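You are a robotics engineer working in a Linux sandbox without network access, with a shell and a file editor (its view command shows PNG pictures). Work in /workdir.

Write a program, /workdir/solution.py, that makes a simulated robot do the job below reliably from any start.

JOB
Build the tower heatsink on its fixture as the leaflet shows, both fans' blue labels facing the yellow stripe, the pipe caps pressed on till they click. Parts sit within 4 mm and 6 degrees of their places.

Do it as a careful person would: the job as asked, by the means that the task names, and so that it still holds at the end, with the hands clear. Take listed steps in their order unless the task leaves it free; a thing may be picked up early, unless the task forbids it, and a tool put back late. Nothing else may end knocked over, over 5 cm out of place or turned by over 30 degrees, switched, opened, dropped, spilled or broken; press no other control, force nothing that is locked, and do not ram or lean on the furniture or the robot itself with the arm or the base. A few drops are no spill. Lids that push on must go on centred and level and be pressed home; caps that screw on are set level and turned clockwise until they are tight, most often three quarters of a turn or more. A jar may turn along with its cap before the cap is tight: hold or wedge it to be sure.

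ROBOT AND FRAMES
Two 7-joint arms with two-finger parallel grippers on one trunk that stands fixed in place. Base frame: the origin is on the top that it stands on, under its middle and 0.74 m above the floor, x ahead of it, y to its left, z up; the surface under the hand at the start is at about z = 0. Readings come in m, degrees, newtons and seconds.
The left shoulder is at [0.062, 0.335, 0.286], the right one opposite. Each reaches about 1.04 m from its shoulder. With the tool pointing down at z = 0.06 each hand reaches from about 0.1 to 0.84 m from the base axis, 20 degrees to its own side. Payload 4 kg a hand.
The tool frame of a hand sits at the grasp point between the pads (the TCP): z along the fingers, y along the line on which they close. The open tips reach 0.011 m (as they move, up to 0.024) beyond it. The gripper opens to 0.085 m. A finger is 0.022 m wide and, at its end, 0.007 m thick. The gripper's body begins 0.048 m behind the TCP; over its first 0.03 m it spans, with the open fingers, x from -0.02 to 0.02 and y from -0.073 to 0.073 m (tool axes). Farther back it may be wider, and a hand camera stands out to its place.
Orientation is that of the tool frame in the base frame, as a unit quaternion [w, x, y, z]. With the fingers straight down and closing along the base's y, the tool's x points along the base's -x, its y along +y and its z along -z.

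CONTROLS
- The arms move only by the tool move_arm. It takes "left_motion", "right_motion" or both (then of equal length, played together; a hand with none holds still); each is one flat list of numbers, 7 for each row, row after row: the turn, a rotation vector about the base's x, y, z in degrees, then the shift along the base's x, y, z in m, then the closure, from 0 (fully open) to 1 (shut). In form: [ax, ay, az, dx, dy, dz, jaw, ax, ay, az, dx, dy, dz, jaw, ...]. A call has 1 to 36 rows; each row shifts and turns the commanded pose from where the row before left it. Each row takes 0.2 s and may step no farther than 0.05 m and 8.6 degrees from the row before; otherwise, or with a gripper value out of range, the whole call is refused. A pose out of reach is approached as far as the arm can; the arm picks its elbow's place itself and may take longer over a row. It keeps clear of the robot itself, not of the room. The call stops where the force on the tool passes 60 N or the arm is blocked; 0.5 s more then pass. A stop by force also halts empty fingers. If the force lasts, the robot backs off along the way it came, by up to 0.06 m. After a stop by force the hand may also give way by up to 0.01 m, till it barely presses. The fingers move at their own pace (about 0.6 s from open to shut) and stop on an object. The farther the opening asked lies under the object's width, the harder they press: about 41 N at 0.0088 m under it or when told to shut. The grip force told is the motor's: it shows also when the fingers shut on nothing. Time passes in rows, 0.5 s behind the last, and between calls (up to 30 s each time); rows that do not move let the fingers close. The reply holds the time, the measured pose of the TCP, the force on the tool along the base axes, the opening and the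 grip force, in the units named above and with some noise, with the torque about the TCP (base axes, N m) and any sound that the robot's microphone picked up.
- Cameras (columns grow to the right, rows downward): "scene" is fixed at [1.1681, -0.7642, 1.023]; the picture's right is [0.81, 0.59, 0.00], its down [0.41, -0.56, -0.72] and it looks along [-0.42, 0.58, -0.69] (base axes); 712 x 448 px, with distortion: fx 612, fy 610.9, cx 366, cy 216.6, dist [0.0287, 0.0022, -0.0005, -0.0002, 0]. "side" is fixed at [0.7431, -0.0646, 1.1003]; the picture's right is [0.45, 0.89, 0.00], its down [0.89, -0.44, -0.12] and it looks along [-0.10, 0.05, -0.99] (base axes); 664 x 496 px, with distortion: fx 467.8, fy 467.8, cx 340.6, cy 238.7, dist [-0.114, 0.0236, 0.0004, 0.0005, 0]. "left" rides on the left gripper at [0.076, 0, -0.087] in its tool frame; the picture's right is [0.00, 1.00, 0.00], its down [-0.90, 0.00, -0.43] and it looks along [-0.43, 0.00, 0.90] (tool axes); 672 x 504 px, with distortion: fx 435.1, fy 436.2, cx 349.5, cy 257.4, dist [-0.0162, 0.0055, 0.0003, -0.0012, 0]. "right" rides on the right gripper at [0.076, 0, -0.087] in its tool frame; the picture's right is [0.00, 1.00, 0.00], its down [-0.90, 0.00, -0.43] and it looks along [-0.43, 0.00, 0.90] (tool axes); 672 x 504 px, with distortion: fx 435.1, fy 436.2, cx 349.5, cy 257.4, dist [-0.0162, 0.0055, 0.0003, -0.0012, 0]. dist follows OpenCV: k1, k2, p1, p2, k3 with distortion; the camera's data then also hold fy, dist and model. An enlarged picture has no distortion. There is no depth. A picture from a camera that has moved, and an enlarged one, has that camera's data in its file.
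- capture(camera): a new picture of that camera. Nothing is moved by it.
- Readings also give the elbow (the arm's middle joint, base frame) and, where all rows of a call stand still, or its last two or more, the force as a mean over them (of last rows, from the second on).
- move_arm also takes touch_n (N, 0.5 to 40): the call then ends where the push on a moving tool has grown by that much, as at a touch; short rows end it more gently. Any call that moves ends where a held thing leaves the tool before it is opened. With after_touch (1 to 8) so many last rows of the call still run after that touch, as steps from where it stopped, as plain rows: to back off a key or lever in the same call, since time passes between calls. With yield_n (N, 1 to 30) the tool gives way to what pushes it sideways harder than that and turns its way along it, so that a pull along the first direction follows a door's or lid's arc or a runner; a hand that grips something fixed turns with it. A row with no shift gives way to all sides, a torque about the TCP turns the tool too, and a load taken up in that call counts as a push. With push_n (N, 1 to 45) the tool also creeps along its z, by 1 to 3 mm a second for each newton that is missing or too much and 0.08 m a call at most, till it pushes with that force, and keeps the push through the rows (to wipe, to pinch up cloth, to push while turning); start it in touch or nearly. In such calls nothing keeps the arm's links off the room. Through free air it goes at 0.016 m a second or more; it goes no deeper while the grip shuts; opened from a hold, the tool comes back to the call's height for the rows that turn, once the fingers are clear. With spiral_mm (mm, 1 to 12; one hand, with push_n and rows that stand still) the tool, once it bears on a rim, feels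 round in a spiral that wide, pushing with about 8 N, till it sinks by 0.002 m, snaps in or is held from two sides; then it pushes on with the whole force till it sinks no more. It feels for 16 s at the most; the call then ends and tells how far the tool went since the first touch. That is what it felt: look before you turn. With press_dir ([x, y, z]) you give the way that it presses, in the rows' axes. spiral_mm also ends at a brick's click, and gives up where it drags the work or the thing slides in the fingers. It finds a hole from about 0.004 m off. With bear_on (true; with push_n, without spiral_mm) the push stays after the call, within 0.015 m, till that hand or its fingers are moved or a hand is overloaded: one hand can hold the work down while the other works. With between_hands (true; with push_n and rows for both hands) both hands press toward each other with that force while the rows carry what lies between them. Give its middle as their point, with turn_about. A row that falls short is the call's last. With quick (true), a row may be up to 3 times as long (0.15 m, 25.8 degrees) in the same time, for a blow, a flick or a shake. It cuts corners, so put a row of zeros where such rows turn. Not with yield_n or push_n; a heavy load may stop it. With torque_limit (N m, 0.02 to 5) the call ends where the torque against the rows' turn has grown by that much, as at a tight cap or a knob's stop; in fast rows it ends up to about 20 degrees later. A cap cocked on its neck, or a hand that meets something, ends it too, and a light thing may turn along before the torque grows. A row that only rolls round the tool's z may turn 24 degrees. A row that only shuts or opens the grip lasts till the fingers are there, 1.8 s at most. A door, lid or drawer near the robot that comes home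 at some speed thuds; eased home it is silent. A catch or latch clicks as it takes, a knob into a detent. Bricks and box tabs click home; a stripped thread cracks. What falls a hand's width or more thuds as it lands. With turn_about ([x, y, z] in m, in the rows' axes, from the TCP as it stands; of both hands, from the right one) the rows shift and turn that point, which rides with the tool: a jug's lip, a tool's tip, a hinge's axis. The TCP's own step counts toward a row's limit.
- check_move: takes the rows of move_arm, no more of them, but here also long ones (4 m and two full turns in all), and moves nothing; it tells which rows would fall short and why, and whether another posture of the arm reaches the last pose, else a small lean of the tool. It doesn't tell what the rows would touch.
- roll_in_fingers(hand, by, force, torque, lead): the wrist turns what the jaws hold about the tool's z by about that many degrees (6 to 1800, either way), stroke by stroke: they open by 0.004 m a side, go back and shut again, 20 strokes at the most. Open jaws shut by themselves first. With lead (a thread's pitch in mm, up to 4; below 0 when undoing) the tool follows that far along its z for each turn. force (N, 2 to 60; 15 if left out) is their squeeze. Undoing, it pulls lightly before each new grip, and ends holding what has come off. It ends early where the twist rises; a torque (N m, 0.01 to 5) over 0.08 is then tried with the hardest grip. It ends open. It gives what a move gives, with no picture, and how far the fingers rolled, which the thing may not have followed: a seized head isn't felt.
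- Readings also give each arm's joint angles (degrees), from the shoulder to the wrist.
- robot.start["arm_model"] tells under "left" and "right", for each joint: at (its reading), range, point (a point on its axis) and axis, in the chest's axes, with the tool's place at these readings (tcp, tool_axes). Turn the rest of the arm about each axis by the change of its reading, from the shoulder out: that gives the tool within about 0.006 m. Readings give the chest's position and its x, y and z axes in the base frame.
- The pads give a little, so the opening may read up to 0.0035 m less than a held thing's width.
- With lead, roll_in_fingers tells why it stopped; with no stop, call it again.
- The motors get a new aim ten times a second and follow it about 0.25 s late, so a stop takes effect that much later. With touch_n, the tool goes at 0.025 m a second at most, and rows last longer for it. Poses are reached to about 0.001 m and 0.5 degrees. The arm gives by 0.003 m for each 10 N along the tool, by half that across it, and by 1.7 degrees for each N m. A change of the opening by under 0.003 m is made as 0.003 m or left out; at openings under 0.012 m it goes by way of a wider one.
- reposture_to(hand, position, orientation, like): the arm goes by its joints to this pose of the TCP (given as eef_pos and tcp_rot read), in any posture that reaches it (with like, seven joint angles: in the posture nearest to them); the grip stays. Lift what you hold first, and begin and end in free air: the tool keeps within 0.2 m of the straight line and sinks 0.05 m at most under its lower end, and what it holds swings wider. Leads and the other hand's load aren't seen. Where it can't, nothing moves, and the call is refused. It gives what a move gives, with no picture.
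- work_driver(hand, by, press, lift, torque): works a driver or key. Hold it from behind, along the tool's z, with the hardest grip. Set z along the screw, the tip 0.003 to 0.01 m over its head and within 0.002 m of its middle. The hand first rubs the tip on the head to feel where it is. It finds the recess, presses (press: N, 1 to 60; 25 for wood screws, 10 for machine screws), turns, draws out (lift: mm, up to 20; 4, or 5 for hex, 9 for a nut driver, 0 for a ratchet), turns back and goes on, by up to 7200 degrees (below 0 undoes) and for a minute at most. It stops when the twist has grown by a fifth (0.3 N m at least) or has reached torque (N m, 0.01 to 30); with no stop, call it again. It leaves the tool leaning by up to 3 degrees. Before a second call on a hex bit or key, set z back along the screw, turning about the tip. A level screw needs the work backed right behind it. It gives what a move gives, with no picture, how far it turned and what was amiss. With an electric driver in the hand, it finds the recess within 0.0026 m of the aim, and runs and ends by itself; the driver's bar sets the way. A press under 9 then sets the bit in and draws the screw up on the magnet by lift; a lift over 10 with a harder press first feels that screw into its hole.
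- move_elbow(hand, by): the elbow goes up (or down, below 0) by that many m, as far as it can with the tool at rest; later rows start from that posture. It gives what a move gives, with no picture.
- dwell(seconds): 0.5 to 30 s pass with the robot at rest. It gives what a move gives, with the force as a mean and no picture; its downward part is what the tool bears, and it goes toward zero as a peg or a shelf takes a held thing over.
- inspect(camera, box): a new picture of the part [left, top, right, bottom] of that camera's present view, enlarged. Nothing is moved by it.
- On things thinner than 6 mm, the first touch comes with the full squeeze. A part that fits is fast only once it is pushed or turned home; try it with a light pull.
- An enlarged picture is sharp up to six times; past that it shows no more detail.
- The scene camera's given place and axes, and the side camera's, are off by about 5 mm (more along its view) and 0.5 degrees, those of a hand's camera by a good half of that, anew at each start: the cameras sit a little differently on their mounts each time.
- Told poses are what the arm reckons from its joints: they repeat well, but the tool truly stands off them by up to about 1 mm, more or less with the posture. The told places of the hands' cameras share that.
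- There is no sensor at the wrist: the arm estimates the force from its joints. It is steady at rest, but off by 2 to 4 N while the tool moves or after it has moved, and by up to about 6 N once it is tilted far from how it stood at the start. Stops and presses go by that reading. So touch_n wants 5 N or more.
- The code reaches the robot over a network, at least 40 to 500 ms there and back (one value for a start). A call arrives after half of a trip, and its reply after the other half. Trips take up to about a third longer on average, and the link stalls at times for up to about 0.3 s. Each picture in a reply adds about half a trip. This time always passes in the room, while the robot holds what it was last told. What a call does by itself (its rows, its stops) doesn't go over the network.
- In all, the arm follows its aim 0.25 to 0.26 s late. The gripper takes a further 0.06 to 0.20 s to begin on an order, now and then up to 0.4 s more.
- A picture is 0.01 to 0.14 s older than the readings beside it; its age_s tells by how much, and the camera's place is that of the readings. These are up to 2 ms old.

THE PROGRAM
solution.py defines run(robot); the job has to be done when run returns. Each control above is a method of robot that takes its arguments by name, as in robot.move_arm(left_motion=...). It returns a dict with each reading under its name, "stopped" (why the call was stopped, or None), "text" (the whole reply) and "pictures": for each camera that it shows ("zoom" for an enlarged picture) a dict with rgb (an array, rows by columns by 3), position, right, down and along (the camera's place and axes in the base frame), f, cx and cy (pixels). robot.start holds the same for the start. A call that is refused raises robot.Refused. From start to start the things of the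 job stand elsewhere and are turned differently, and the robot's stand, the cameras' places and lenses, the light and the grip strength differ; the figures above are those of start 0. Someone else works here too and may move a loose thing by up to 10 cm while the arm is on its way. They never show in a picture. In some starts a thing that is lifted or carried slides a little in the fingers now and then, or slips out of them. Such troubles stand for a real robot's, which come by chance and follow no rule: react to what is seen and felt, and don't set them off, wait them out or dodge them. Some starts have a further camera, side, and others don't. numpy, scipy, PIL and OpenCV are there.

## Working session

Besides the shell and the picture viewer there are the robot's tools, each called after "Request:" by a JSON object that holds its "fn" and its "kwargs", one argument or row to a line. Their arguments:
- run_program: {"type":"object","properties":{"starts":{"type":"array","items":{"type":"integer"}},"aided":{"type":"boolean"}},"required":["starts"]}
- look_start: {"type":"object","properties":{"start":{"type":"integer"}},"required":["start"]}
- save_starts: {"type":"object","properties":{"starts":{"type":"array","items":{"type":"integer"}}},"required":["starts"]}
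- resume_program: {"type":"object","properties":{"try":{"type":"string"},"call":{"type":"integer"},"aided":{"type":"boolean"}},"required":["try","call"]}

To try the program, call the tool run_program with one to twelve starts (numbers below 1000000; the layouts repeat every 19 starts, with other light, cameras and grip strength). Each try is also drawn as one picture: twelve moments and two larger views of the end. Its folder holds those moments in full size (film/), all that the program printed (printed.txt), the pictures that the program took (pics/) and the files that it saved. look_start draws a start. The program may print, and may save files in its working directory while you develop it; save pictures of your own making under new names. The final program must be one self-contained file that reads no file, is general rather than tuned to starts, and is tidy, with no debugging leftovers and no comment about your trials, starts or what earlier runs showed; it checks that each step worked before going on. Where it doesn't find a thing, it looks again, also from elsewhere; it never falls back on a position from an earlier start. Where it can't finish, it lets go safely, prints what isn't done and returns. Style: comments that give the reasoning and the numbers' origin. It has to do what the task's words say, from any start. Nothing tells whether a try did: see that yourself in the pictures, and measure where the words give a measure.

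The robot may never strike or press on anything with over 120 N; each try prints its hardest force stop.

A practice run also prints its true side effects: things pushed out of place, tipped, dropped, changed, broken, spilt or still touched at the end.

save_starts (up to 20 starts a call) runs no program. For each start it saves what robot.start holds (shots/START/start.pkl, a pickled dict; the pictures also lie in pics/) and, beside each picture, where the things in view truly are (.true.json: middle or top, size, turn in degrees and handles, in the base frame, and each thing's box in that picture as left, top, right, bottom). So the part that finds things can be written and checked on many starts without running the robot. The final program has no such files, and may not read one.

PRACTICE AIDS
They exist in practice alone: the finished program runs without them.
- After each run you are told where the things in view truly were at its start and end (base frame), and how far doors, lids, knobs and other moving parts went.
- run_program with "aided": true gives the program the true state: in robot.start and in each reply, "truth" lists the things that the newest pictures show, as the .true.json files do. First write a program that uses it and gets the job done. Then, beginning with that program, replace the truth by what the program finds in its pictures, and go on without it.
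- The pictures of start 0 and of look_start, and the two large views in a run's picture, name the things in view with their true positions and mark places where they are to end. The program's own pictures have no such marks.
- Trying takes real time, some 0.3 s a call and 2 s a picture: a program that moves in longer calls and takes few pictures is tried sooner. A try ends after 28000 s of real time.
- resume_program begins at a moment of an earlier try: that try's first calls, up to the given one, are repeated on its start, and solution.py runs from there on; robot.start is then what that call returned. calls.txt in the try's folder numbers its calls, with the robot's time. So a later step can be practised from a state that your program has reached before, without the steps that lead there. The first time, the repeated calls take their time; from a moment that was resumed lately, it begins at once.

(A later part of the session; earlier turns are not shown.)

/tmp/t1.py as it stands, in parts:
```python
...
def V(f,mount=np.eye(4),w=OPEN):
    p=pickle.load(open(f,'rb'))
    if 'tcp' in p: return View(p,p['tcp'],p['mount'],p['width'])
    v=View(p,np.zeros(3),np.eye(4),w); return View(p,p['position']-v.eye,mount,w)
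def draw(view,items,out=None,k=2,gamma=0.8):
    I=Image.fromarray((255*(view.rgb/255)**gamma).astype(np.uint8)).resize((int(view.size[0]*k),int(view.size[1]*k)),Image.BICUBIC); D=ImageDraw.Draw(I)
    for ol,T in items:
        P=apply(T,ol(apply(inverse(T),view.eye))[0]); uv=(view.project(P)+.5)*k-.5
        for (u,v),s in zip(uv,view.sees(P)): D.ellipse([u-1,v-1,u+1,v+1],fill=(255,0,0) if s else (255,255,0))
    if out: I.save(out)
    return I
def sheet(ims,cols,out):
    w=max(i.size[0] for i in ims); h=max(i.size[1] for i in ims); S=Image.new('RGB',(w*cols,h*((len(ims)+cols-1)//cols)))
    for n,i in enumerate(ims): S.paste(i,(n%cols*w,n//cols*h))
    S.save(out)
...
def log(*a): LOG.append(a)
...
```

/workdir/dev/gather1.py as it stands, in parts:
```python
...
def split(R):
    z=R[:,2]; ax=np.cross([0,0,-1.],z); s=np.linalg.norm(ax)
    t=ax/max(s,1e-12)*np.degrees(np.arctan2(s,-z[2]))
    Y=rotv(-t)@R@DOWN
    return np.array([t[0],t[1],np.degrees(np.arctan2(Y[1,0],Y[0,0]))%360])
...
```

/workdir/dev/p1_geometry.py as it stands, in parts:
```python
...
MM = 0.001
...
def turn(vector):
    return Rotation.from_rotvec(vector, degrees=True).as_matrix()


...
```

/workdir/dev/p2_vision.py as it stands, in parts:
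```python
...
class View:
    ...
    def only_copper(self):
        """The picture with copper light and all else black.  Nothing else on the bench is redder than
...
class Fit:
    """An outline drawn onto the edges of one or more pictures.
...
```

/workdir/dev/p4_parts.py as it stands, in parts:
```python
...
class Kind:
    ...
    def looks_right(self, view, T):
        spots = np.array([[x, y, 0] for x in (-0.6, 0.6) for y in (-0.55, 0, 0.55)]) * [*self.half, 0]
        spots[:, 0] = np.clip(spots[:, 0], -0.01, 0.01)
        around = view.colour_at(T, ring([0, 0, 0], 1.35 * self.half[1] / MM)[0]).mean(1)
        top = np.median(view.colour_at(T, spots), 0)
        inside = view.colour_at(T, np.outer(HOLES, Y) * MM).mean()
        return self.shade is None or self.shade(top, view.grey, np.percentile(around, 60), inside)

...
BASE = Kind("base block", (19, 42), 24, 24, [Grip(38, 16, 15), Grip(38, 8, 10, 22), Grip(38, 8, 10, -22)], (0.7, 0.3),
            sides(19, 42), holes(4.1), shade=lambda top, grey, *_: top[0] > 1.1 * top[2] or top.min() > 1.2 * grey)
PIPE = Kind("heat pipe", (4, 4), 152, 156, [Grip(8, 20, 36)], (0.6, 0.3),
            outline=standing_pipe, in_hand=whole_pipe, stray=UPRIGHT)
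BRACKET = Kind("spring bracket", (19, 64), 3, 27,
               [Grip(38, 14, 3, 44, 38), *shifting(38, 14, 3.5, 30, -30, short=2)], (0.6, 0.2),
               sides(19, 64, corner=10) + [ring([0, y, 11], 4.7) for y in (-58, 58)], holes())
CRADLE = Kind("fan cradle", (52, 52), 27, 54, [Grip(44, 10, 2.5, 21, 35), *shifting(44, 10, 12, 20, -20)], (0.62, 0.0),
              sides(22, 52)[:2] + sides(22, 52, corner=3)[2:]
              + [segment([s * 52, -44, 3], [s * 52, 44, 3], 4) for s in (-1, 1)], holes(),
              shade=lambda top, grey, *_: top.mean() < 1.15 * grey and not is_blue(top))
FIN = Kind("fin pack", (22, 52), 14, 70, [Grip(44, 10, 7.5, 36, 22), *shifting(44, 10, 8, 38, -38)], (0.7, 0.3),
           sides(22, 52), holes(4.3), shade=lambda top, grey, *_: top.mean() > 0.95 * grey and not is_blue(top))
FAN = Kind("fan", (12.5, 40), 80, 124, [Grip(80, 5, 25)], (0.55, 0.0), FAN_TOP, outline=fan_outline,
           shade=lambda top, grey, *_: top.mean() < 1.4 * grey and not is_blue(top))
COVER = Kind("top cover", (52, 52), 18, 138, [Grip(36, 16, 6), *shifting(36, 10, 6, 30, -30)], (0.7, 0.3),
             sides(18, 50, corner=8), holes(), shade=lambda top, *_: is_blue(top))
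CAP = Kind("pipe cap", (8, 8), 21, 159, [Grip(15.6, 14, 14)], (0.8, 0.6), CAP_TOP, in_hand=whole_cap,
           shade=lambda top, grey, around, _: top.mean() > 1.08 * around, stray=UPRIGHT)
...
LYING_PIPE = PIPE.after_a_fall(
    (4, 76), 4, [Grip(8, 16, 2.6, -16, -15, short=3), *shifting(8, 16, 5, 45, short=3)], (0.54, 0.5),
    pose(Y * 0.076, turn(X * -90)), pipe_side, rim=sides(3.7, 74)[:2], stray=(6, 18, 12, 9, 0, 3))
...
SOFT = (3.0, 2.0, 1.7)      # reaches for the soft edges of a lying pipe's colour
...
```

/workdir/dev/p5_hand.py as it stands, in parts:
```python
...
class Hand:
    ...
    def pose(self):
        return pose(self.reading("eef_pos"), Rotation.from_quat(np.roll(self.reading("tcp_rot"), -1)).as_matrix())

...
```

```bash
cd /workdir/runs/044_start119 && grep -v "      mv" log.txt | cut -c1-220 | head -150; cat /tmp/t1.py; cat /workdir/mont.py
```

```text
cal left 6 [ 2.6 -1.5  1.3  0.1 -0.1  0.2] [500.2 -49.9  17.8   0.    0.    0.1] 0.084
cal right 6 [-0.9  1.5 -4.   0.3 -0.1  0.1] [499.8 -49.9  18.4   0.    0.    0.1] 0.081
---- base block [0, 0, 0] 102.6
survey base block [19. 42.] [ 585.6 -243.9   30.4    0.    -0.     0.1] q 0.84/0.79
survey base block [19. 42.] [ 509.4 -224.8   29.8   -0.     0.     0.7] q 0.57/0.27
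survey base block [19. 42.] [ 510.4 -268.9   29.8   -0.    -0.     0.8] q 0.58/0.07
survey base block [19. 42.] [ 509.5 -246.5   29.8   -0.     0.     0.5] q 0.55/0.00
close base block [ 585.1 -245.    30.9    0.     0.     0.1] q 1.00/1.00 #15
close base block [ 585.1 -244.7   30.9    0.1    0.     0.1] q 1.00/1.00 #16
TROUBLE the base block slipped out of the fingers [ 499.2  -49.2  219.6 -127.  -127.4    0.4]
seated base block [ 1.   2.7  0.   0.  -0.  -0. ] q 0.29/0.06 #17
seated base block [-2.8  0.3 -0.1  0.  -0.  -0. ] q 0.33/0.00 #18
seated base block [ 1.2  3.   0.4  0.  -0.  -0.1] q 0.40/0.42 #19
survey base block [19. 42.] [580.9 151.2  29.9  -0.    0.    0.1] q 0.50/0.00
survey base block [19. 42.] [580.9 129.2  29.9  -0.    0.   -0.1] q 0.47/0.06
survey base block [19. 42.] [508.4 128.8  30.   -0.   -0.   -0.3] q 0.47/0.06
survey base block [19. 42.] [508.4 150.7  29.7  -0.    0.    0.1] q 0.48/0.00
survey base block [12. 42.] [499.3 136.7  44.    0.   -0.   -0.1] q 0.68/0.39
survey base block [12. 42.] [516.9 151.4  43.9  -0.    0.   -0.2] q 0.68/0.39
survey base block [12. 42.] [569.5 151.7  43.9   0.    0.    0.2] q 0.68/0.39
survey base block [12. 42.] [587.  151.5  44.1   0.    0.    0.4] q 0.65/0.36
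survey base block [19. 42.] [475.9   8.   30.   -0.   -0.   90.1] q 0.52/0.06
survey base block [19. 42.] [434.1 -50.9  30.    0.    0.    3.1] q 0.50/0.00
survey base block [19. 42.] [647.9 209.8  29.9  -0.    0.    0.1] q 0.50/0.00
survey base block [19. 42.] [647.9 193.3  29.9   0.    0.    0.1] q 0.49/0.00
ends ['q 0.51/0.15']
askew base block True [ 478.4 -111.1   44.     0.     0.    90.1] 3 [ 473.2 -116.3   17.6   -1.8    1.8   90.1] q 0.51/0.15 #23
ends ['q 0.50/0.00']
askew base block True [512.6  12.5  44.    0.    0.   90. ] 3 [515.3  16.7  18.7  -2.5   2.6  90.1] q 0.50/0.00 #26
ends ['q 0.49/0.03']
askew base block True [ 512.5 -111.1   44.    -0.    -0.    90.1] 3 [ 515.3 -116.5   18.     1.    -1.    90.2] q 0.49/0.03 #29
ends ['q 0.50/0.00']
askew base block True [478.1  12.5  44.   -0.   -0.   90.1] 3 [473.3  16.7  17.9   1.5  -1.2  90. ] q 0.50/0.00 #32
ends ['q 0.52/0.11']
askew base block True [499.3 136.7  44.    0.   -0.   -0.1] 3 [498.8 144.4  19.9  -0.2   0.1   0.1] q 0.52/0.11 #35
survey base block [19. 42.] [ 509.6 -225.1   30.     0.     0.     0.7] q 0.57/0.20
survey base block [19. 42.] [ 510.2 -268.7   30.     0.     0.     1.1] q 0.60/0.00
survey base block [19. 42.] [ 509.6 -247.1   29.8   -0.     0.    -0.5] q 0.59/0.00
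survey base block [19. 42.] [ 510.3 -290.7   30.1    0.    -0.     0.7] q 0.50/0.00
survey base block [12. 42.] [429.3 -53.   43.9  -0.   -0.    3. ] q 0.75/1.00
survey base block [12. 42.] [443.1 -52.3  44.   -0.   -0.    3. ] q 0.75/1.00
survey base block [12. 42.] [ 517.5 -427.2   44.     0.    -0.     0. ] q 0.54/0.27
survey base block [12. 42.] [ 477.6 -127.9   44.     0.     0.    90.2] q 0.55/0.18
survey base block [19. 42.] [ 516.5 -431.6   30.     0.    -0.     0.3] q 0.60/0.61
survey base block [19. 42.] [ 516.2 -366.1   30.1   -0.    -0.    -0.1] q 0.59/0.58
survey base block [19. 42.] [ 516.2 -356.5   30.1   -0.    -0.    -0.1] q 0.56/0.39
survey base block [19. 42.] [ 516.4 -413.    30.    -0.     0.     0.4] q 0.50/0.27
ends ['q 0.75/1.00']
askew base block True [429.3 -53.   43.9  -0.   -0.    3. ] 3 [429.3 -52.8  42.3  -0.   -0.3   3.1] q 0.75/1.00 #39
close base block [429.5 -52.9  42.6  -0.   -0.3   3. ] q 0.75/1.00 #40
touched at pick [430.3 -53.   64.  123.9 130.    0.4] [429.4 -52.9  56.6 123.7 130.4   0.3]
close base block [ 429.1  -52.7   42.7    0.4    0.  -177. ] q 0.77/1.00 #41
touched at pick [ 429.5  -52.2   63.9 -129.9  123.8   -1.1] [ 429.   -52.7   56.7 -130.4  123.8   -0.3]
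ends ['q 0.43/0.12']
askew base block False [ 510.2 -268.7   30.     0.     0.     1.1] 3 [ 510.  -266.8   17.5    0.4    0.2    0. ] q 0.43/0.12 #44
ends ['q 0.47/0.33']
askew base block True [ 516.5 -431.6   30.     0.    -0.     0.3] 3 [ 523.9 -432.9   29.2    0.3   -3.4    0. ] q 0.47/0.33 #47
ends ['q 0.38/0.07']
askew base block True [ 516.2 -366.1   30.1   -0.    -0.    -0.1] 3 [ 516.  -366.8   28.8    0.2    2.4    0.1] q 0.38/0.07 #50
ends ['q 0.47/0.17']
askew base block False [ 509.6 -225.1   30.     0.     0.     0.7] 3 [ 510.1 -222.8   18.1   -0.3   -0.1    0.1] q 0.47/0.17 #53
survey base block [19. 42.] [581.3 126.3  30.1   0.   -0.  176.9] q 0.54/0.36
survey base block [19. 42.] [510.5 126.3  29.9  -0.    0.    6.1] q 0.50/0.25
survey base block [19. 42.] [437.1 126.2  29.9  -0.   -0.    0.1] q 0.51/0.08
survey base block [19. 42.] [437.2 104.2  29.9  -0.   -0.    0.4] q 0.50/0.03
survey base block [12. 42.] [ 525.2 -421.5   43.9    0.     0.     0.2] q 0.69/0.66
survey base block [12. 42.] [614.2 100.2  44.1  -0.   -0.    0.1] q 0.62/0.71
survey base block [12. 42.] [ 525.2 -361.    44.1    0.     0.     0. ] q 0.59/0.36
survey base block [12. 42.] [ 481.8 -119.4   44.     0.    -0.    90. ] q 0.58/0.33
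survey base block [19. 42.] [ 512.8 -207.5   29.9    0.     0.     0.2] q 0.51/0.27
survey base block [19. 42.] [ 650.1 -278.4   30.     0.     0.     0.3] q 0.52/0.13
survey base block [19. 42.] [ 650.4 -348.6   29.9   -0.     0.     0.2] q 0.50/0.00
survey base block [19. 42.] [ 650.2 -297.3   30.     0.     0.     0.3] q 0.50/0.00
ends ['q 0.47/0.12']
askew base block True [ 525.2 -421.5   43.9    0.     0.     0.2] 3 [ 523.2 -432.8   27.1   -0.1   -4.7    0.2] q 0.47/0.12 #57
ends ['q 0.39/0.33']
askew base block True [614.2 100.2  44.1  -0.   -0.    0.1] 3 [629.5 117.5   7.6  -0.4  -8.5   0.1] q 0.39/0.33 #60
ends ['q 0.47/0.24']
askew base block True [ 525.2 -361.    44.1    0.     0.     0. ] 3 [ 523.2 -366.7   27.8    0.    -1.9    0.1] q 0.47/0.24 #63
ends ['q 0.51/0.06']
askew base block True [ 481.8 -119.4   44.     0.    -0.    90. ] 3 [ 473.3 -116.4   17.7   -1.3    1.3   90.1] q 0.51/0.06 #66
ends ['q 0.50/0.00']
askew base block True [ 516.  -119.4   44.     0.     0.    90.1] 3 [ 515.4 -116.3   17.4   -1.1    1.2   90.1] q 0.50/0.00 #69
survey base block [19. 42.] [508.4 128.5  30.   -0.   -0.    0.3] q 0.48/0.03
survey base block [19. 42.] [508.3 150.5  29.9  -0.    0.    0.1] q 0.48/0.00
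survey base block [19. 42.] [580.8 150.8  29.9  -0.    0.    0.3] q 0.47/0.00
survey base block [19. 42.] [581.  129.2  30.   -0.   -0.    0.8] q 0.44/0.06
survey base block [12. 42.] [ 478.2 -111.3   44.    -0.    -0.    89.9] q 0.64/0.58
survey base block [12. 42.] [516.8 151.5  44.    0.    0.    0.1] q 0.67/0.36
survey base block [12. 42.] [499.3 151.5  44.    0.   -0.    0.3] q 0.67/0.36
survey base block [12. 42.] [587.  137.   44.1   0.   -0.    0.3] q 0.67/0.36
survey base block [19. 42.] [647.8 251.7  29.9  -0.    0.    0.2] q 0.64/0.91
survey base block [19. 42.] [548.1 -83.6  30.    0.   -0.    0.1] q 0.57/0.27
survey base block [19. 42.] [648.  207.4  29.6  -0.    0.    0.1] q 0.53/0.13
survey base block [19. 42.] [433.9 -50.9  30.    0.    0.    3.2] q 0.50/0.00
ends ['q 0.51/0.11']
askew base block True [516.8 151.5  44.    0.    0.    0.1] 3 [518.8 144.4  19.7   0.9   2.2  -0.1] q 0.51/0.11 #73
ends ['q 0.44/0.06']
askew base block True [587.  137.   44.1   0.   -0.    0.3] 3 [572.6 144.5  18.4  -0.3   4.6   0.2] q 0.44/0.06 #76
ends ['q 0.40/0.07']
askew base block True [647.8 251.7  29.9  -0.    0.    0.2] 3 [660.1 244.9   9.1   0.2   4.4  -0. ] q 0.40/0.07 #79
survey base block [19. 42.] [521.8   3.6  30.1   0.    0.   90.1] q 0.34/0.04
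survey base block [19. 42.] [ 511.6 -111.3   30.1   -0.     0.    90. ] q 0.32/0.00
survey base block [19. 42.] [ 472.8 -116.4   30.1    0.     0.    90.1] q 0.31/0.00
survey base block [19. 42.] [511.4   3.5  30.1   0.   -0.   90. ] q 0.28/0.00
survey base block [12. 42.] [443.6 -51.9  43.9  -0.   -0.    3. ] q 0.76/1.00
survey base block [12. 42.] [429.5 -52.8  44.    0.   -0.    3.1] q 0.75/1.00
survey base block [12. 42.] [ 513.4 -423.4   44.     0.    -0.    -0.2] q 0.63/0.33
survey base block [12. 42.] [ 471.2 -121.5   44.1    0.    -0.    90. ] q 0.59/0.36
survey base block [19. 42.] [521.8   3.6  30.    0.    0.   90.1] q 0.56/0.20
survey base block [19. 42.] [ 472.8 -111.2   30.     0.     0.    90. ] q 0.53/0.18
survey base block [19. 42.] [512.9  41.8  29.6  -0.1   0.1  90.1] q 0.53/0.13
survey base block [19. 42.] [ 465.6 -209.7   30.    -0.     0.     0.2] q 0.48/0.21
ends ['q 0.75/1.00']
askew base block True [443.6 -51.9  43.9  -0.   -0.    3. ] 3 [443.4 -51.9  42.2   0.    0.2   3. ] q 0.75/1.00 #83
close base block [443.6 -52.2  42.6   0.    0.2   3. ] q 0.75/1.00 #84
touched at pick [ 443.4  -52.1   64.1 -123.8 -130.3    0.5] [ 443.7  -52.2   56.6 -123.8 -130.5    0.2]
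close base block [ 443.2  -51.8   42.5   -0.3    0.1 -177. ] q 0.76/1.00 #85
touched at pick [ 443.4  -52.    64.1  130.3 -123.5   -0.7] [ 443.2  -51.9   56.5  130.5 -123.8   -0.3]
ends ['q 0.53/0.44']
askew base block True [ 513.4 -423.4   44.     0.    -0.    -0.2] 3 [ 516.8 -432.8   28.5    0.1   -2.5    0.1] q 0.53/0.44 #88
ends ['q 0.43/0.06']
askew base block True [ 471.2 -121.5   44.1    0.    -0.    90. ] 3 [ 473.4 -116.5   18.4    0.3   -0.2   90.1] q 0.43/0.06 #91
ends ['q 0.44/0.12']
askew base block True [470.9   2.3  44.   -0.   -0.   90.2] 3 [473.2  16.5  17.2   3.8  -3.7  90. ] q 0.44/0.12 #94
ends ['q 0.48/0.27']
askew base block True [521.8   3.6  30.    0.    0.   90.1] 3 [526.6   9.6  19.   -1.6   1.6  90.1] q 0.48/0.27 #97
survey base block [19. 42.] [ 508.1 -228.    29.9   -0.     0.     0.7] q 0.61/0.30
survey base block [19. 42.] [ 509.2 -249.8   29.8   -0.     0.     0.3] q 0.62/0.00
survey base block [19. 42.] [ 509.  -271.8   30.     0.     0.     0.8] q 0.62/0.00
survey base block [19. 42.] [ 509.3 -293.6   30.     0.     0.     0.7] q 0.49/0.25
survey base block [12. 42.] [ 515.8 -431.8   44.     0.     0.     0.3] q 0.56/0.12
survey base block [12. 42.] [ 515.8 -371.1   43.9   -0.     0.    -0.2] q 0.51/0.15
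survey base block [12. 42.] [ 417.8 -396.4   44.     0.     0.     0.2] q 0.49/0.11
survey base block [12. 42.] [ 407.6 -396.4   44.     0.    -0.     0.3] q 0.49/0.11
survey base block [19. 42.] [ 412.3 -392.4   29.8   -0.    -0.     0.3] q 0.54/0.27
survey base block [19. 42.] [ 645.4 -295.1   30.1   -0.    -0.     0.2] q 0.55/0.20
survey base block [19. 42.] [ 412.4 -407.2   29.9    0.    -0.     0.3] q 0.53/0.21
survey base block [19. 42.] [ 509.1 -221.6   30.1    0.    -0.     0.2] q 0.50/0.21
ends ['q 0.48/0.12']
askew base block True [ 515.8 -431.8   44.     0.     0.     0.3] 3 [ 517.1 -432.9   27.6   -0.1    3.2    0.1] q 0.48/0.12 #101
ends ['q 0.31/0.00']
askew base block True [ 645.4 -295.1   30.1   -0.    -0.     0.2] 3 [ 658.5 -285.2    6.3    2.    23.     0.7] q 0.31/0.00 #104
ends ['q 0.46/0.40']
askew base block True [ 412.3 -392.4   29.8   -0.    -0.     0.3] 3 [ 410.2 -391.5   20.2    3.3   15.7    0.4] q 0.46/0.40 #107
survey base block [19. 42.] [366.4 154.8  29.9   0.   -0.    0.1] q 0.46/0.00
survey base block [19. 42.] [510.7 154.9  29.9  -0.   -0.    0.2] q 0.45/0.00
survey base block [19. 42.] [583.  155.1  29.9   0.    0.   -0. ] q 0.45/0.00
survey base block [19. 42.] [438.5 154.9  29.9   0.    0.    0.1] q 0.44/0.00
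survey base block [12. 42.] [573.8 147.2  44.1   0.   -0.   -0.2] q 0.68/0.39
import pickle,sys,time,glob,os
exec(''.join(open(f).read() for f in sorted(glob.glob('/workdir/dev/p[1-4]_*.py'))))
from PIL import Image, ImageDraw
np.set_printoptions(suppress=True,precision=2,linewidth=160)
def V(f,mount=np.eye(4),w=OPEN):
    p=pickle.load(open(f,'rb'))
    if 'tcp' in p: return View(p,p['tcp'],p['mount'],p['width'])
    v=View(p,np.zeros(3),np.eye(4),w); return View(p,p['position']-v.eye,mount,w)
def draw(view,items,out=None,k=2,gamma=0.8):
    I=Image.fromarray((255*(view.rgb/255)**gamma).astype(np.uint8)).resize((int(view.size[0]*k),int(view.size[1]*k)),Image.BICUBIC); D=ImageDraw.Draw(I)
    for ol,T in items:
        P=apply(T,ol(apply(inverse(T),view.eye))[0]); uv=(view.project(P)+.5)*k-.5
        for (u,v),s in zip(uv,view.sees(P)): D.ellipse([u-1,v-1,u+1,v+1],fill=(255,0,0) if s else (255,255,0))
    if out: I.save(out)
    return I
def sheet(ims,cols,out):
    w=max(i.size[0] for i in ims); h=max(i.size[1] for i in ims); S=Image.new('RGB',(w*cols,h*((len(ims)+cols-1)//cols)))
    for n,i in enumerate(ims): S.paste(i,(n%cols*w,n//cols*h))
    S.save(out)
def P6(T): return np.concatenate([T[:3,3]*1e3,turn_vector(T[:3,:3])])
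STARTS=[16,1,3,8,12,15]
LOG=[]
def log(*a): LOG.append(a)
six=lambda T: np.round(P6(T),1)
quality=lambda f: f"{f.support:.2f}/{f.weakest:.2f}"
import sys
from PIL import Image, ImageDraw
def mont(files,cols=2,out='/tmp/m.png',scale=1.0):
    ims=[Image.open(f).convert('RGB') for f in files]
    ims=[im.resize((int(im.width*scale),int(im.height*scale)),Image.LANCZOS) for im in ims]
    w=max(i.width for i in ims);h=max(i.height for i in ims)
    M=Image.new('RGB',(w*cols,h*((len(ims)+cols-1)//cols)))
    for k,im in enumerate(ims):
        ImageDraw.Draw(im).text((3,3),files[k].split('/')[-1],fill=(255,0,0))
        M.paste(im,(w*(k%cols),h*(k//cols)))
    M.save(out)
if __name__=='__main__':
    mont(sys.argv[4:],int(sys.argv[2]),sys.argv[1],float(sys.argv[3]))
```

```bash
cd /workdir/runs/044_start111 && cat > /tmp/a.py <<'E'
exec(open('/tmp/t1.py').read())
ims=[]
for n in (185,186,187):
    v=V(f'v{n}.pkl'); ims.append(draw(v,[(CAP.outline,pose([.5847,-.4599,.0281]))],k=1))
ims.append(draw(V('v176.pkl'),[],k=1))
sheet(ims,2,'/tmp/m.png')
E
python3 /tmp/a.py; grep -n "pipe cap" log.txt | grep -v "      mv" | head -60 | cut -c1-200
```

```text
458:---- pipe cap [0, 33, 0] 976.2
460:survey pipe cap [8. 8.] [675.3 -64.4  27.    0.    0.    0. ] q 0.68/0.60
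461:survey pipe cap [8. 8.] [ 584.5 -379.9   27.     0.     0.     0. ] q 0.70/0.40
462:survey pipe cap [8. 8.] [ 584.3 -338.4   27.     0.     0.     0. ] q 0.62/0.60
463:survey pipe cap [8. 8.] [ 584.8 -420.    27.     0.     0.     0. ] q 0.65/0.40
466:close pipe cap [ 584.9 -380.3   27.     0.     0.     0. ] q 1.00/1.00 #92
468:close pipe cap [ 585.2 -380.2   27.     0.     0.     0. ] q 1.00/1.00 #93
474:held pipe cap [ 0.   0.3 -0.7 -0.   0.3  0. ] q 0.93/0.88 #94
501:seated pipe cap [0.4 0.3 0.  0.  0.  0. ] q 1.00/1.00 #95
502:---- pipe cap [0, 11, 0] 1051.4
506:close pipe cap [674.2 -70.4  27.    0.    0.    0. ] q 0.17/0.00 #96
515:askew pipe cap False [675.3 -64.4  27.    0.    0.    0. ] 3 [669.5 -54.3  -0.8   0.    0.    0. ] q 0.12/0.00 #99
519:close pipe cap [ 585. -420.   27.    0.    0.    0.] q 1.00/1.00 #100
521:close pipe cap [ 585.3 -420.3   27.     0.     0.     0. ] q 1.00/1.00 #101
527:held pipe cap [ 0.   0.4 -0.1  0.   0.6 -0. ] q 0.93/0.86 #102
554:seated pipe cap [0.5 0.5 0.  0.  0.  0. ] q 1.00/1.00 #103
555:---- pipe cap [0, -11, 0] 1154.4
558:close pipe cap [ 585. -340.   27.    0.    0.    0.] q 1.00/1.00 #104
560:close pipe cap [ 585.3 -340.3   27.     0.     0.     0. ] q 1.00/1.00 #105
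566:held pipe cap [ 0.   0.4 -0.7  0.   0.4 -0. ] q 1.00/1.00 #106
598:seated pipe cap [0.4 0.4 0.  0.  0.  0. ] q 1.00/1.00 #107
599:---- pipe cap [0, -33, 0] 1224.9
601:survey pipe cap [8. 8.] [ 518.5 -273.2   27.     0.     0.     0. ] q 0.68/0.60
602:survey pipe cap [8. 8.] [ 519.3 -215.7   27.     0.     0.     0. ] q 0.60/0.40
603:survey pipe cap [8. 8.] [ 501.7 -216.3   27.     0.     0.     0. ] q 0.53/0.30
604:survey pipe cap [8. 8.] [ 529.3 -468.7   27.     0.     0.     0. ] q 0.45/0.40
607:close pipe cap [ 522.5 -269.2   27.     0.     0.     0. ] q 0.33/0.10 #109
613:askew pipe cap False [ 518.5 -273.2   27.     0.     0.     0. ] 3 [ 519.3 -271.8   12.9    0.     0.     0. ] q 0.19/0.10 #112
614:survey pipe cap [ 7.8 10.5] [ 622.2 -459.6   13.6   -0.     0.     0.3] q 0.78/0.61
615:survey pipe cap [ 7.8 10.5] [ 622.1 -441.4   13.8    0.     0.     0.6] q 0.76/0.60
616:survey pipe cap [ 7.8 10.5] [ 622.2 -434.3   13.8    0.     0.   179.2] q 0.65/0.42
617:survey pipe cap [ 7.8 10.5] [ 622.2 -409.5   13.8    0.     0.     0.4] q 0.65/0.17
618:survey pipe cap [8. 8.] [ 584.9 -458.1   27.     0.     0.     0. ] q 0.50/0.00
619:survey pipe cap [8. 8.] [ 520.5 -338.8   27.     0.     0.     0. ] q 0.50/0.00
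620:survey pipe cap [8. 8.] [ 520.6 -418.8   27.     0.     0.     0. ] q 0.50/0.00
621:survey pipe cap [8. 8.] [ 520.2 -458.6   27.     0.     0.     0. ] q 0.50/0.00
631:askew pipe cap True [ 622.2 -459.6   13.6   -0.     0.     0.3] 3 [ 623.7 -463.1    6.7    9.4   -0.3   -0.7] q 0.33/0.06 #115
641:askew pipe cap True [ 622.1 -441.4   13.8    0.     0.     0.6] 3 [ 623.7 -463.2    7.9   -0.4   -0.     0. ] q 0.31/0.06 #118
651:askew pipe cap True [ 622.2 -409.5   13.8    0.     0.     0.4] 3 [ 623.6 -416.5    5.9   -1.7  -29.9 -177.1] q 0.36/0.20 #121
658:askew pipe cap False [ 519.3 -215.7   27.     0.     0.     0. ] 3 [ 519.5 -211.6   14.     0.     0.     0. ] q 0.22/0.20 #124
665:askew pipe cap False [ 501.7 -216.3   27.     0.     0.     0. ] 3 [ 518.6 -213.4   12.     0.     0.     0. ] q 0.34/0.30 #127
667:survey pipe cap [8. 8.] [ 564.1 -122.7   27.     0.     0.     0. ] q 0.67/0.60
668:survey pipe cap [8. 8.] [ 520.6 -211.2   27.     0.     0.     0. ] q 0.57/0.60
669:survey pipe cap [8. 8.] [ 502.9 -272.8   27.     0.     0.     0. ] q 0.60/0.50
670:survey pipe cap [8. 8.] [ 520.9 -268.    27.     0.     0.     0. ] q 0.50/0.40
676:askew pipe cap False [ 564.1 -122.7   27.     0.     0.     0. ] 3 [ 563.6 -121.9   18.8    0.     0.     0. ] q 0.38/0.30 #131
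677:survey pipe cap [ 7.8 10.5] [557.7  23.9  13.7  -0.   -0.   91. ] q 0.60/0.35
678:survey pipe cap [ 7.8 10.5] [ 623.1 -414.2   13.8    0.     0.     2.4] q 0.59/0.15
679:survey pipe cap [ 7.8 10.5] [623.5 127.6  13.8   0.    0.    0.5] q 0.48/0.29
680:survey pipe cap [ 7.8 10.5] [ 623.6 -453.9   13.8   -0.    -0.     0.4] q 0.46/0.24
681:survey pipe cap [8. 8.] [ 584.6 -457.5   27.     0.     0.     0. ] q 0.50/0.00
682:survey pipe cap [8. 8.] [ 520.2 -339.    27.     0.     0.     0. ] q 0.50/0.00
683:survey pipe cap [8. 8.] [ 582.5 -439.    27.     0.     0.     0. ] q 0.40/0.30
684:survey pipe cap [8. 8.] [ 519.5 -379.7   27.     0.     0.     0. ] q 0.41/0.00
691:askew pipe cap False [ 502.9 -272.8   27.     0.     0.     0. ] 3 [ 500.9 -271.5   13.9    0.     0.     0. ] q 0.22/0.30 #134
701:askew pipe cap True [557.7  23.9  13.7  -0.   -0.   91. ] 3 [559.2  20.1  18.8  -0.1   0.  -90.1] q 0.30/0.00 #137
708:askew pipe cap False [ 520.9 -268.    27.     0.     0.     0. ] 3 [ 519.9 -271.7   13.     0.     0.     0. ] q 0.23/0.20 #140
710:survey pipe cap [8. 8.] [ 518.9 -205.6   27.     0.     0.     0. ] q 0.62/0.50
711:survey pipe cap [8. 8.] [ 500.2 -205.5   27.     0.     0.     0. ] q 0.52/0.50
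712:survey pipe cap [8. 8.] [675.4 122.8  27.    0.    0.    0. ] q 0.48/0.50
```

View /tmp/m.png

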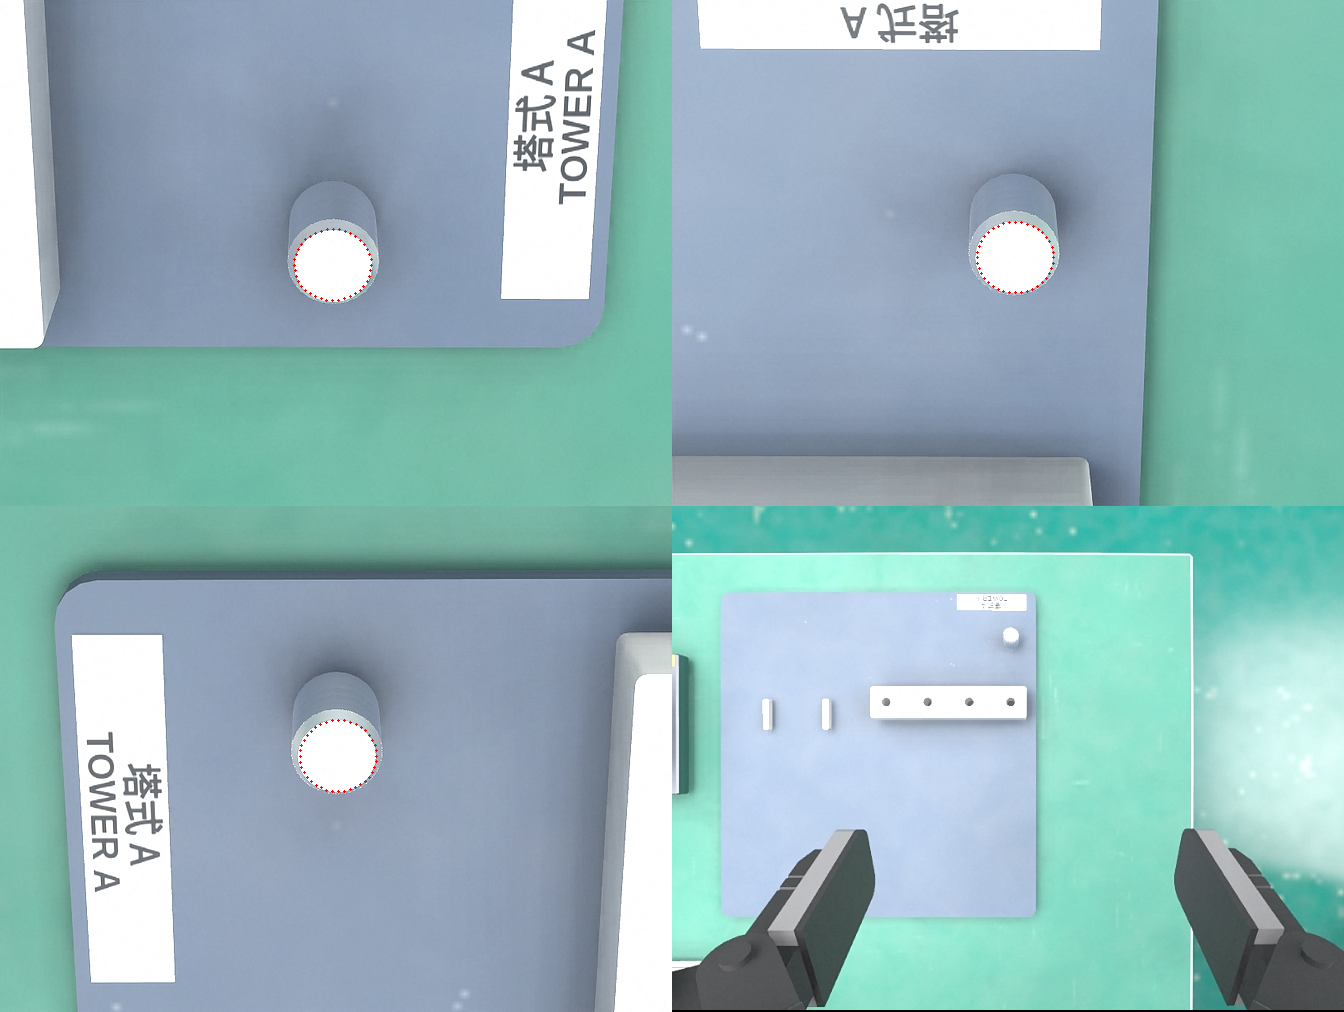

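```bash
cd /workdir/runs/044_start119 && cat > /tmp/a.py <<'E'
exec(open('/tmp/t1.py').read())
ims=[]
for n in (20,36,37,39):
    v=V(f'v{n:03d}.pkl'); ims.append(draw(v,[],k=1))
sheet(ims,2,'/tmp/m.png')
E
python3 /tmp/a.py
```

```text
(no output)
```

View /tmp/m.png

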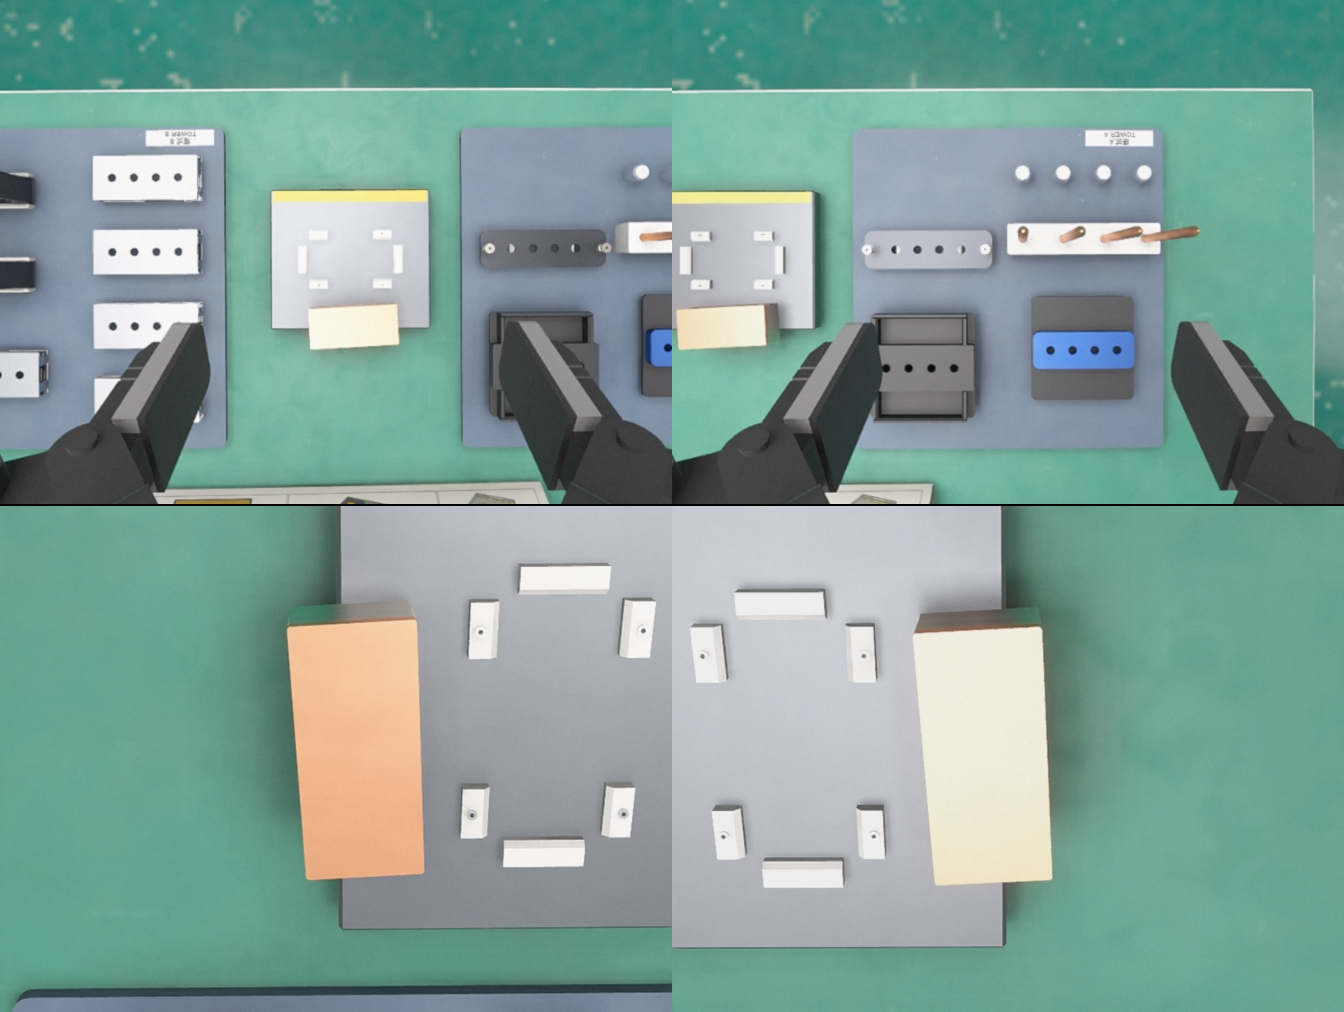

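```bash
cd /workdir && ls runs | wc -l; for d in runs/*; do n=$(grep -c "^askew" $d/log.txt 2>/dev/null); [ "${n:-0}" -gt 0 ] && echo -n "$(basename $d):$n "; done; echo; grep -h "^askew" runs/0[34]*/log.txt | awk '{print $2,$3,$4}' | sort | uniq -c; du -sh runs; df -h /workdir | tail -1
```

```text
106
015_start1:1 015_start13:50 015_start14:1 015_start2:1 015_start6:6 015_start7:1 016_start6:2 016_start7:16 018_start6:4 019_start6:6 020_start13:6 021_start6:19 022_start13:15 023_start7:17 024_start2:18 025_start2:2 025_start5:11 025_start7:3 026_start1:69 026_start14:25 026_start5:51 027_start101:6 027_start102:3 027_start104:14 027_start106:7 027_start108:1 027_start109:10 027_start17:2 027_start18:1 029_start110:3 031_start106:3 032_start109:1 033_start102:2 034_start11:11 034_start16:54 034_start2:32 034_start7:20 038_start109:32 038_start7:3 039_start3:11 039_start9:37 040_start9:51 041_start9:3 042_start109:39 043_start109:5 044_start111:39 044_start112:7 044_start113:1 044_start117:1 044_start119:35 044_start121:4 044_start122:1 
     43 base block False
    177 base block True
      6 fan False [
      1 fan False [303.3
      1 fan False [355.3
      1 fan False [357.1
      1 fan False [408.6
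      1 fan False [436.8
      1 fan False [464.5
      1 fan False [467.7
      1 fan False [484.
      1 fan False [486.5
      1 fan False [487.6
      1 fan False [493.9
      1 fan False [495.3
      1 fan False [519.4
      1 fan False [522.2
      1 fan False [532.
      1 fan False [536.
      2 fan False [536.6
      1 fan False [539.3
      1 fan False [540.4
      1 fan False [552.9
      1 fan False [561.7
      1 fan False [562.4
      1 fan False [563.1
      1 fan False [563.8
      1 fan False [566.3
      1 fan False [571.3
      1 fan False [572.
      1 fan False [586.9
      1 fan False [612.4
      4 fan True [
      1 fan True [231.9
      1 fan True [437.9
      1 fan True [459.2
      1 fan True [505.1
      1 fan True [506.3
      1 fan True [535.6
      1 fan True [550.3
      1 fan True [555.1
      1 fan True [591.5
      1 fan True [696.3
      4 fin pack False
      1 fin pack True
      7 heat pipe False
      7 heat pipe True
     43 pipe cap False
     45 pipe cap True
      7 spring bracket False
      4 spring bracket True
      4 top cover False
13G	runs
/dev/vda        252G   14G   68G  17% /
```

```bash
cd /workdir && cat > /tmp/re.py <<'E'
exec(open('/tmp/t1.py').read())
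import re
K={k.name:k for k in (BASE,PIPE,BRACKET,CRADLE,FIN,FAN,COVER,CAP)}
rows=[]
for d in sorted(glob.glob('/workdir/runs/0*')):
    if int(os.path.basename(d)[:3])<27 or not os.path.exists(d+'/log.txt'): continue
    for l in open(d+'/log.txt'):
        m=re.match(r'askew (.*?) (True|False) \[(.*?)\] (\d) \[(.*?)\] q ([\d.]+)/([\d.]+) #(\d+)',l)
        if not m: continue
        k=K[m[1]]; seen=np.array(m[3].split(),float); f=np.array(m[5].split(),float); n=int(m[8]); nv=int(m[4])
        if m[2]=='True': k=min(k.fallen,key=lambda s:abs(s.height*1e3+6-seen[2]))
        if float(m[6])<0.45: continue
        try: views=[V(f'{d}/v{i:03d}.pkl') for i in range(n-nv+1,n+1)]
        except Exception as e: continue
        T=pose(f[:3]*MM,turn(f[3:]))
        reaches = (0.7, 0.5) if k.half[0] < 0.01 else (1.0, 0.5)
        if k is LYING_PIPE: views=[v.only_copper() for v in views]; reaches=SOFT[1:]
        al=[Fit([v],k.outline,T,[0.7,0.7,0,0,0,0],reaches=reaches) for v in views]
        rows.append((k.name,tuple(k.half*1e3),k.height*1e3,float(m[6]),float(m[7]),np.mean([a.support for a in al]),np.mean([a.weakest for a in al]),os.path.basename(d),n,f[:3],np.mean([k.looks_right(v,T) for v in views])))
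rows.sort(key=lambda r:(r[0],r[1],r[2],-r[5]))
last=None;c=0
for r in rows:
    c=c+1 if last==r[:3] else 0; last=r[:3]
    if c<14: print(r[0],[float(x) for x in r[1]],r[2],'joint %.2f/%.2f alone %.2f/%.2f'%r[3:7],*r[7:10],'%.1f'%r[10])
E
python3 /tmp/re.py
```

```text
Traceback (most recent call last):
  File "/tmp/re.py", line 1, in <module>
    exec(open('/tmp/t1.py').read())
  File "<string>", line 1, in <module>
  File "/tmp/re.py", line 1, in <module>
    exec(open('/tmp/t1.py').read())
  File "<string>", line 1, in <module>
AttributeError: module 're' has no attribute 'compile' (consider renaming '/tmp/re.py' since it has the same name as the standard library module named 're' and prevents importing that standard library module)
```

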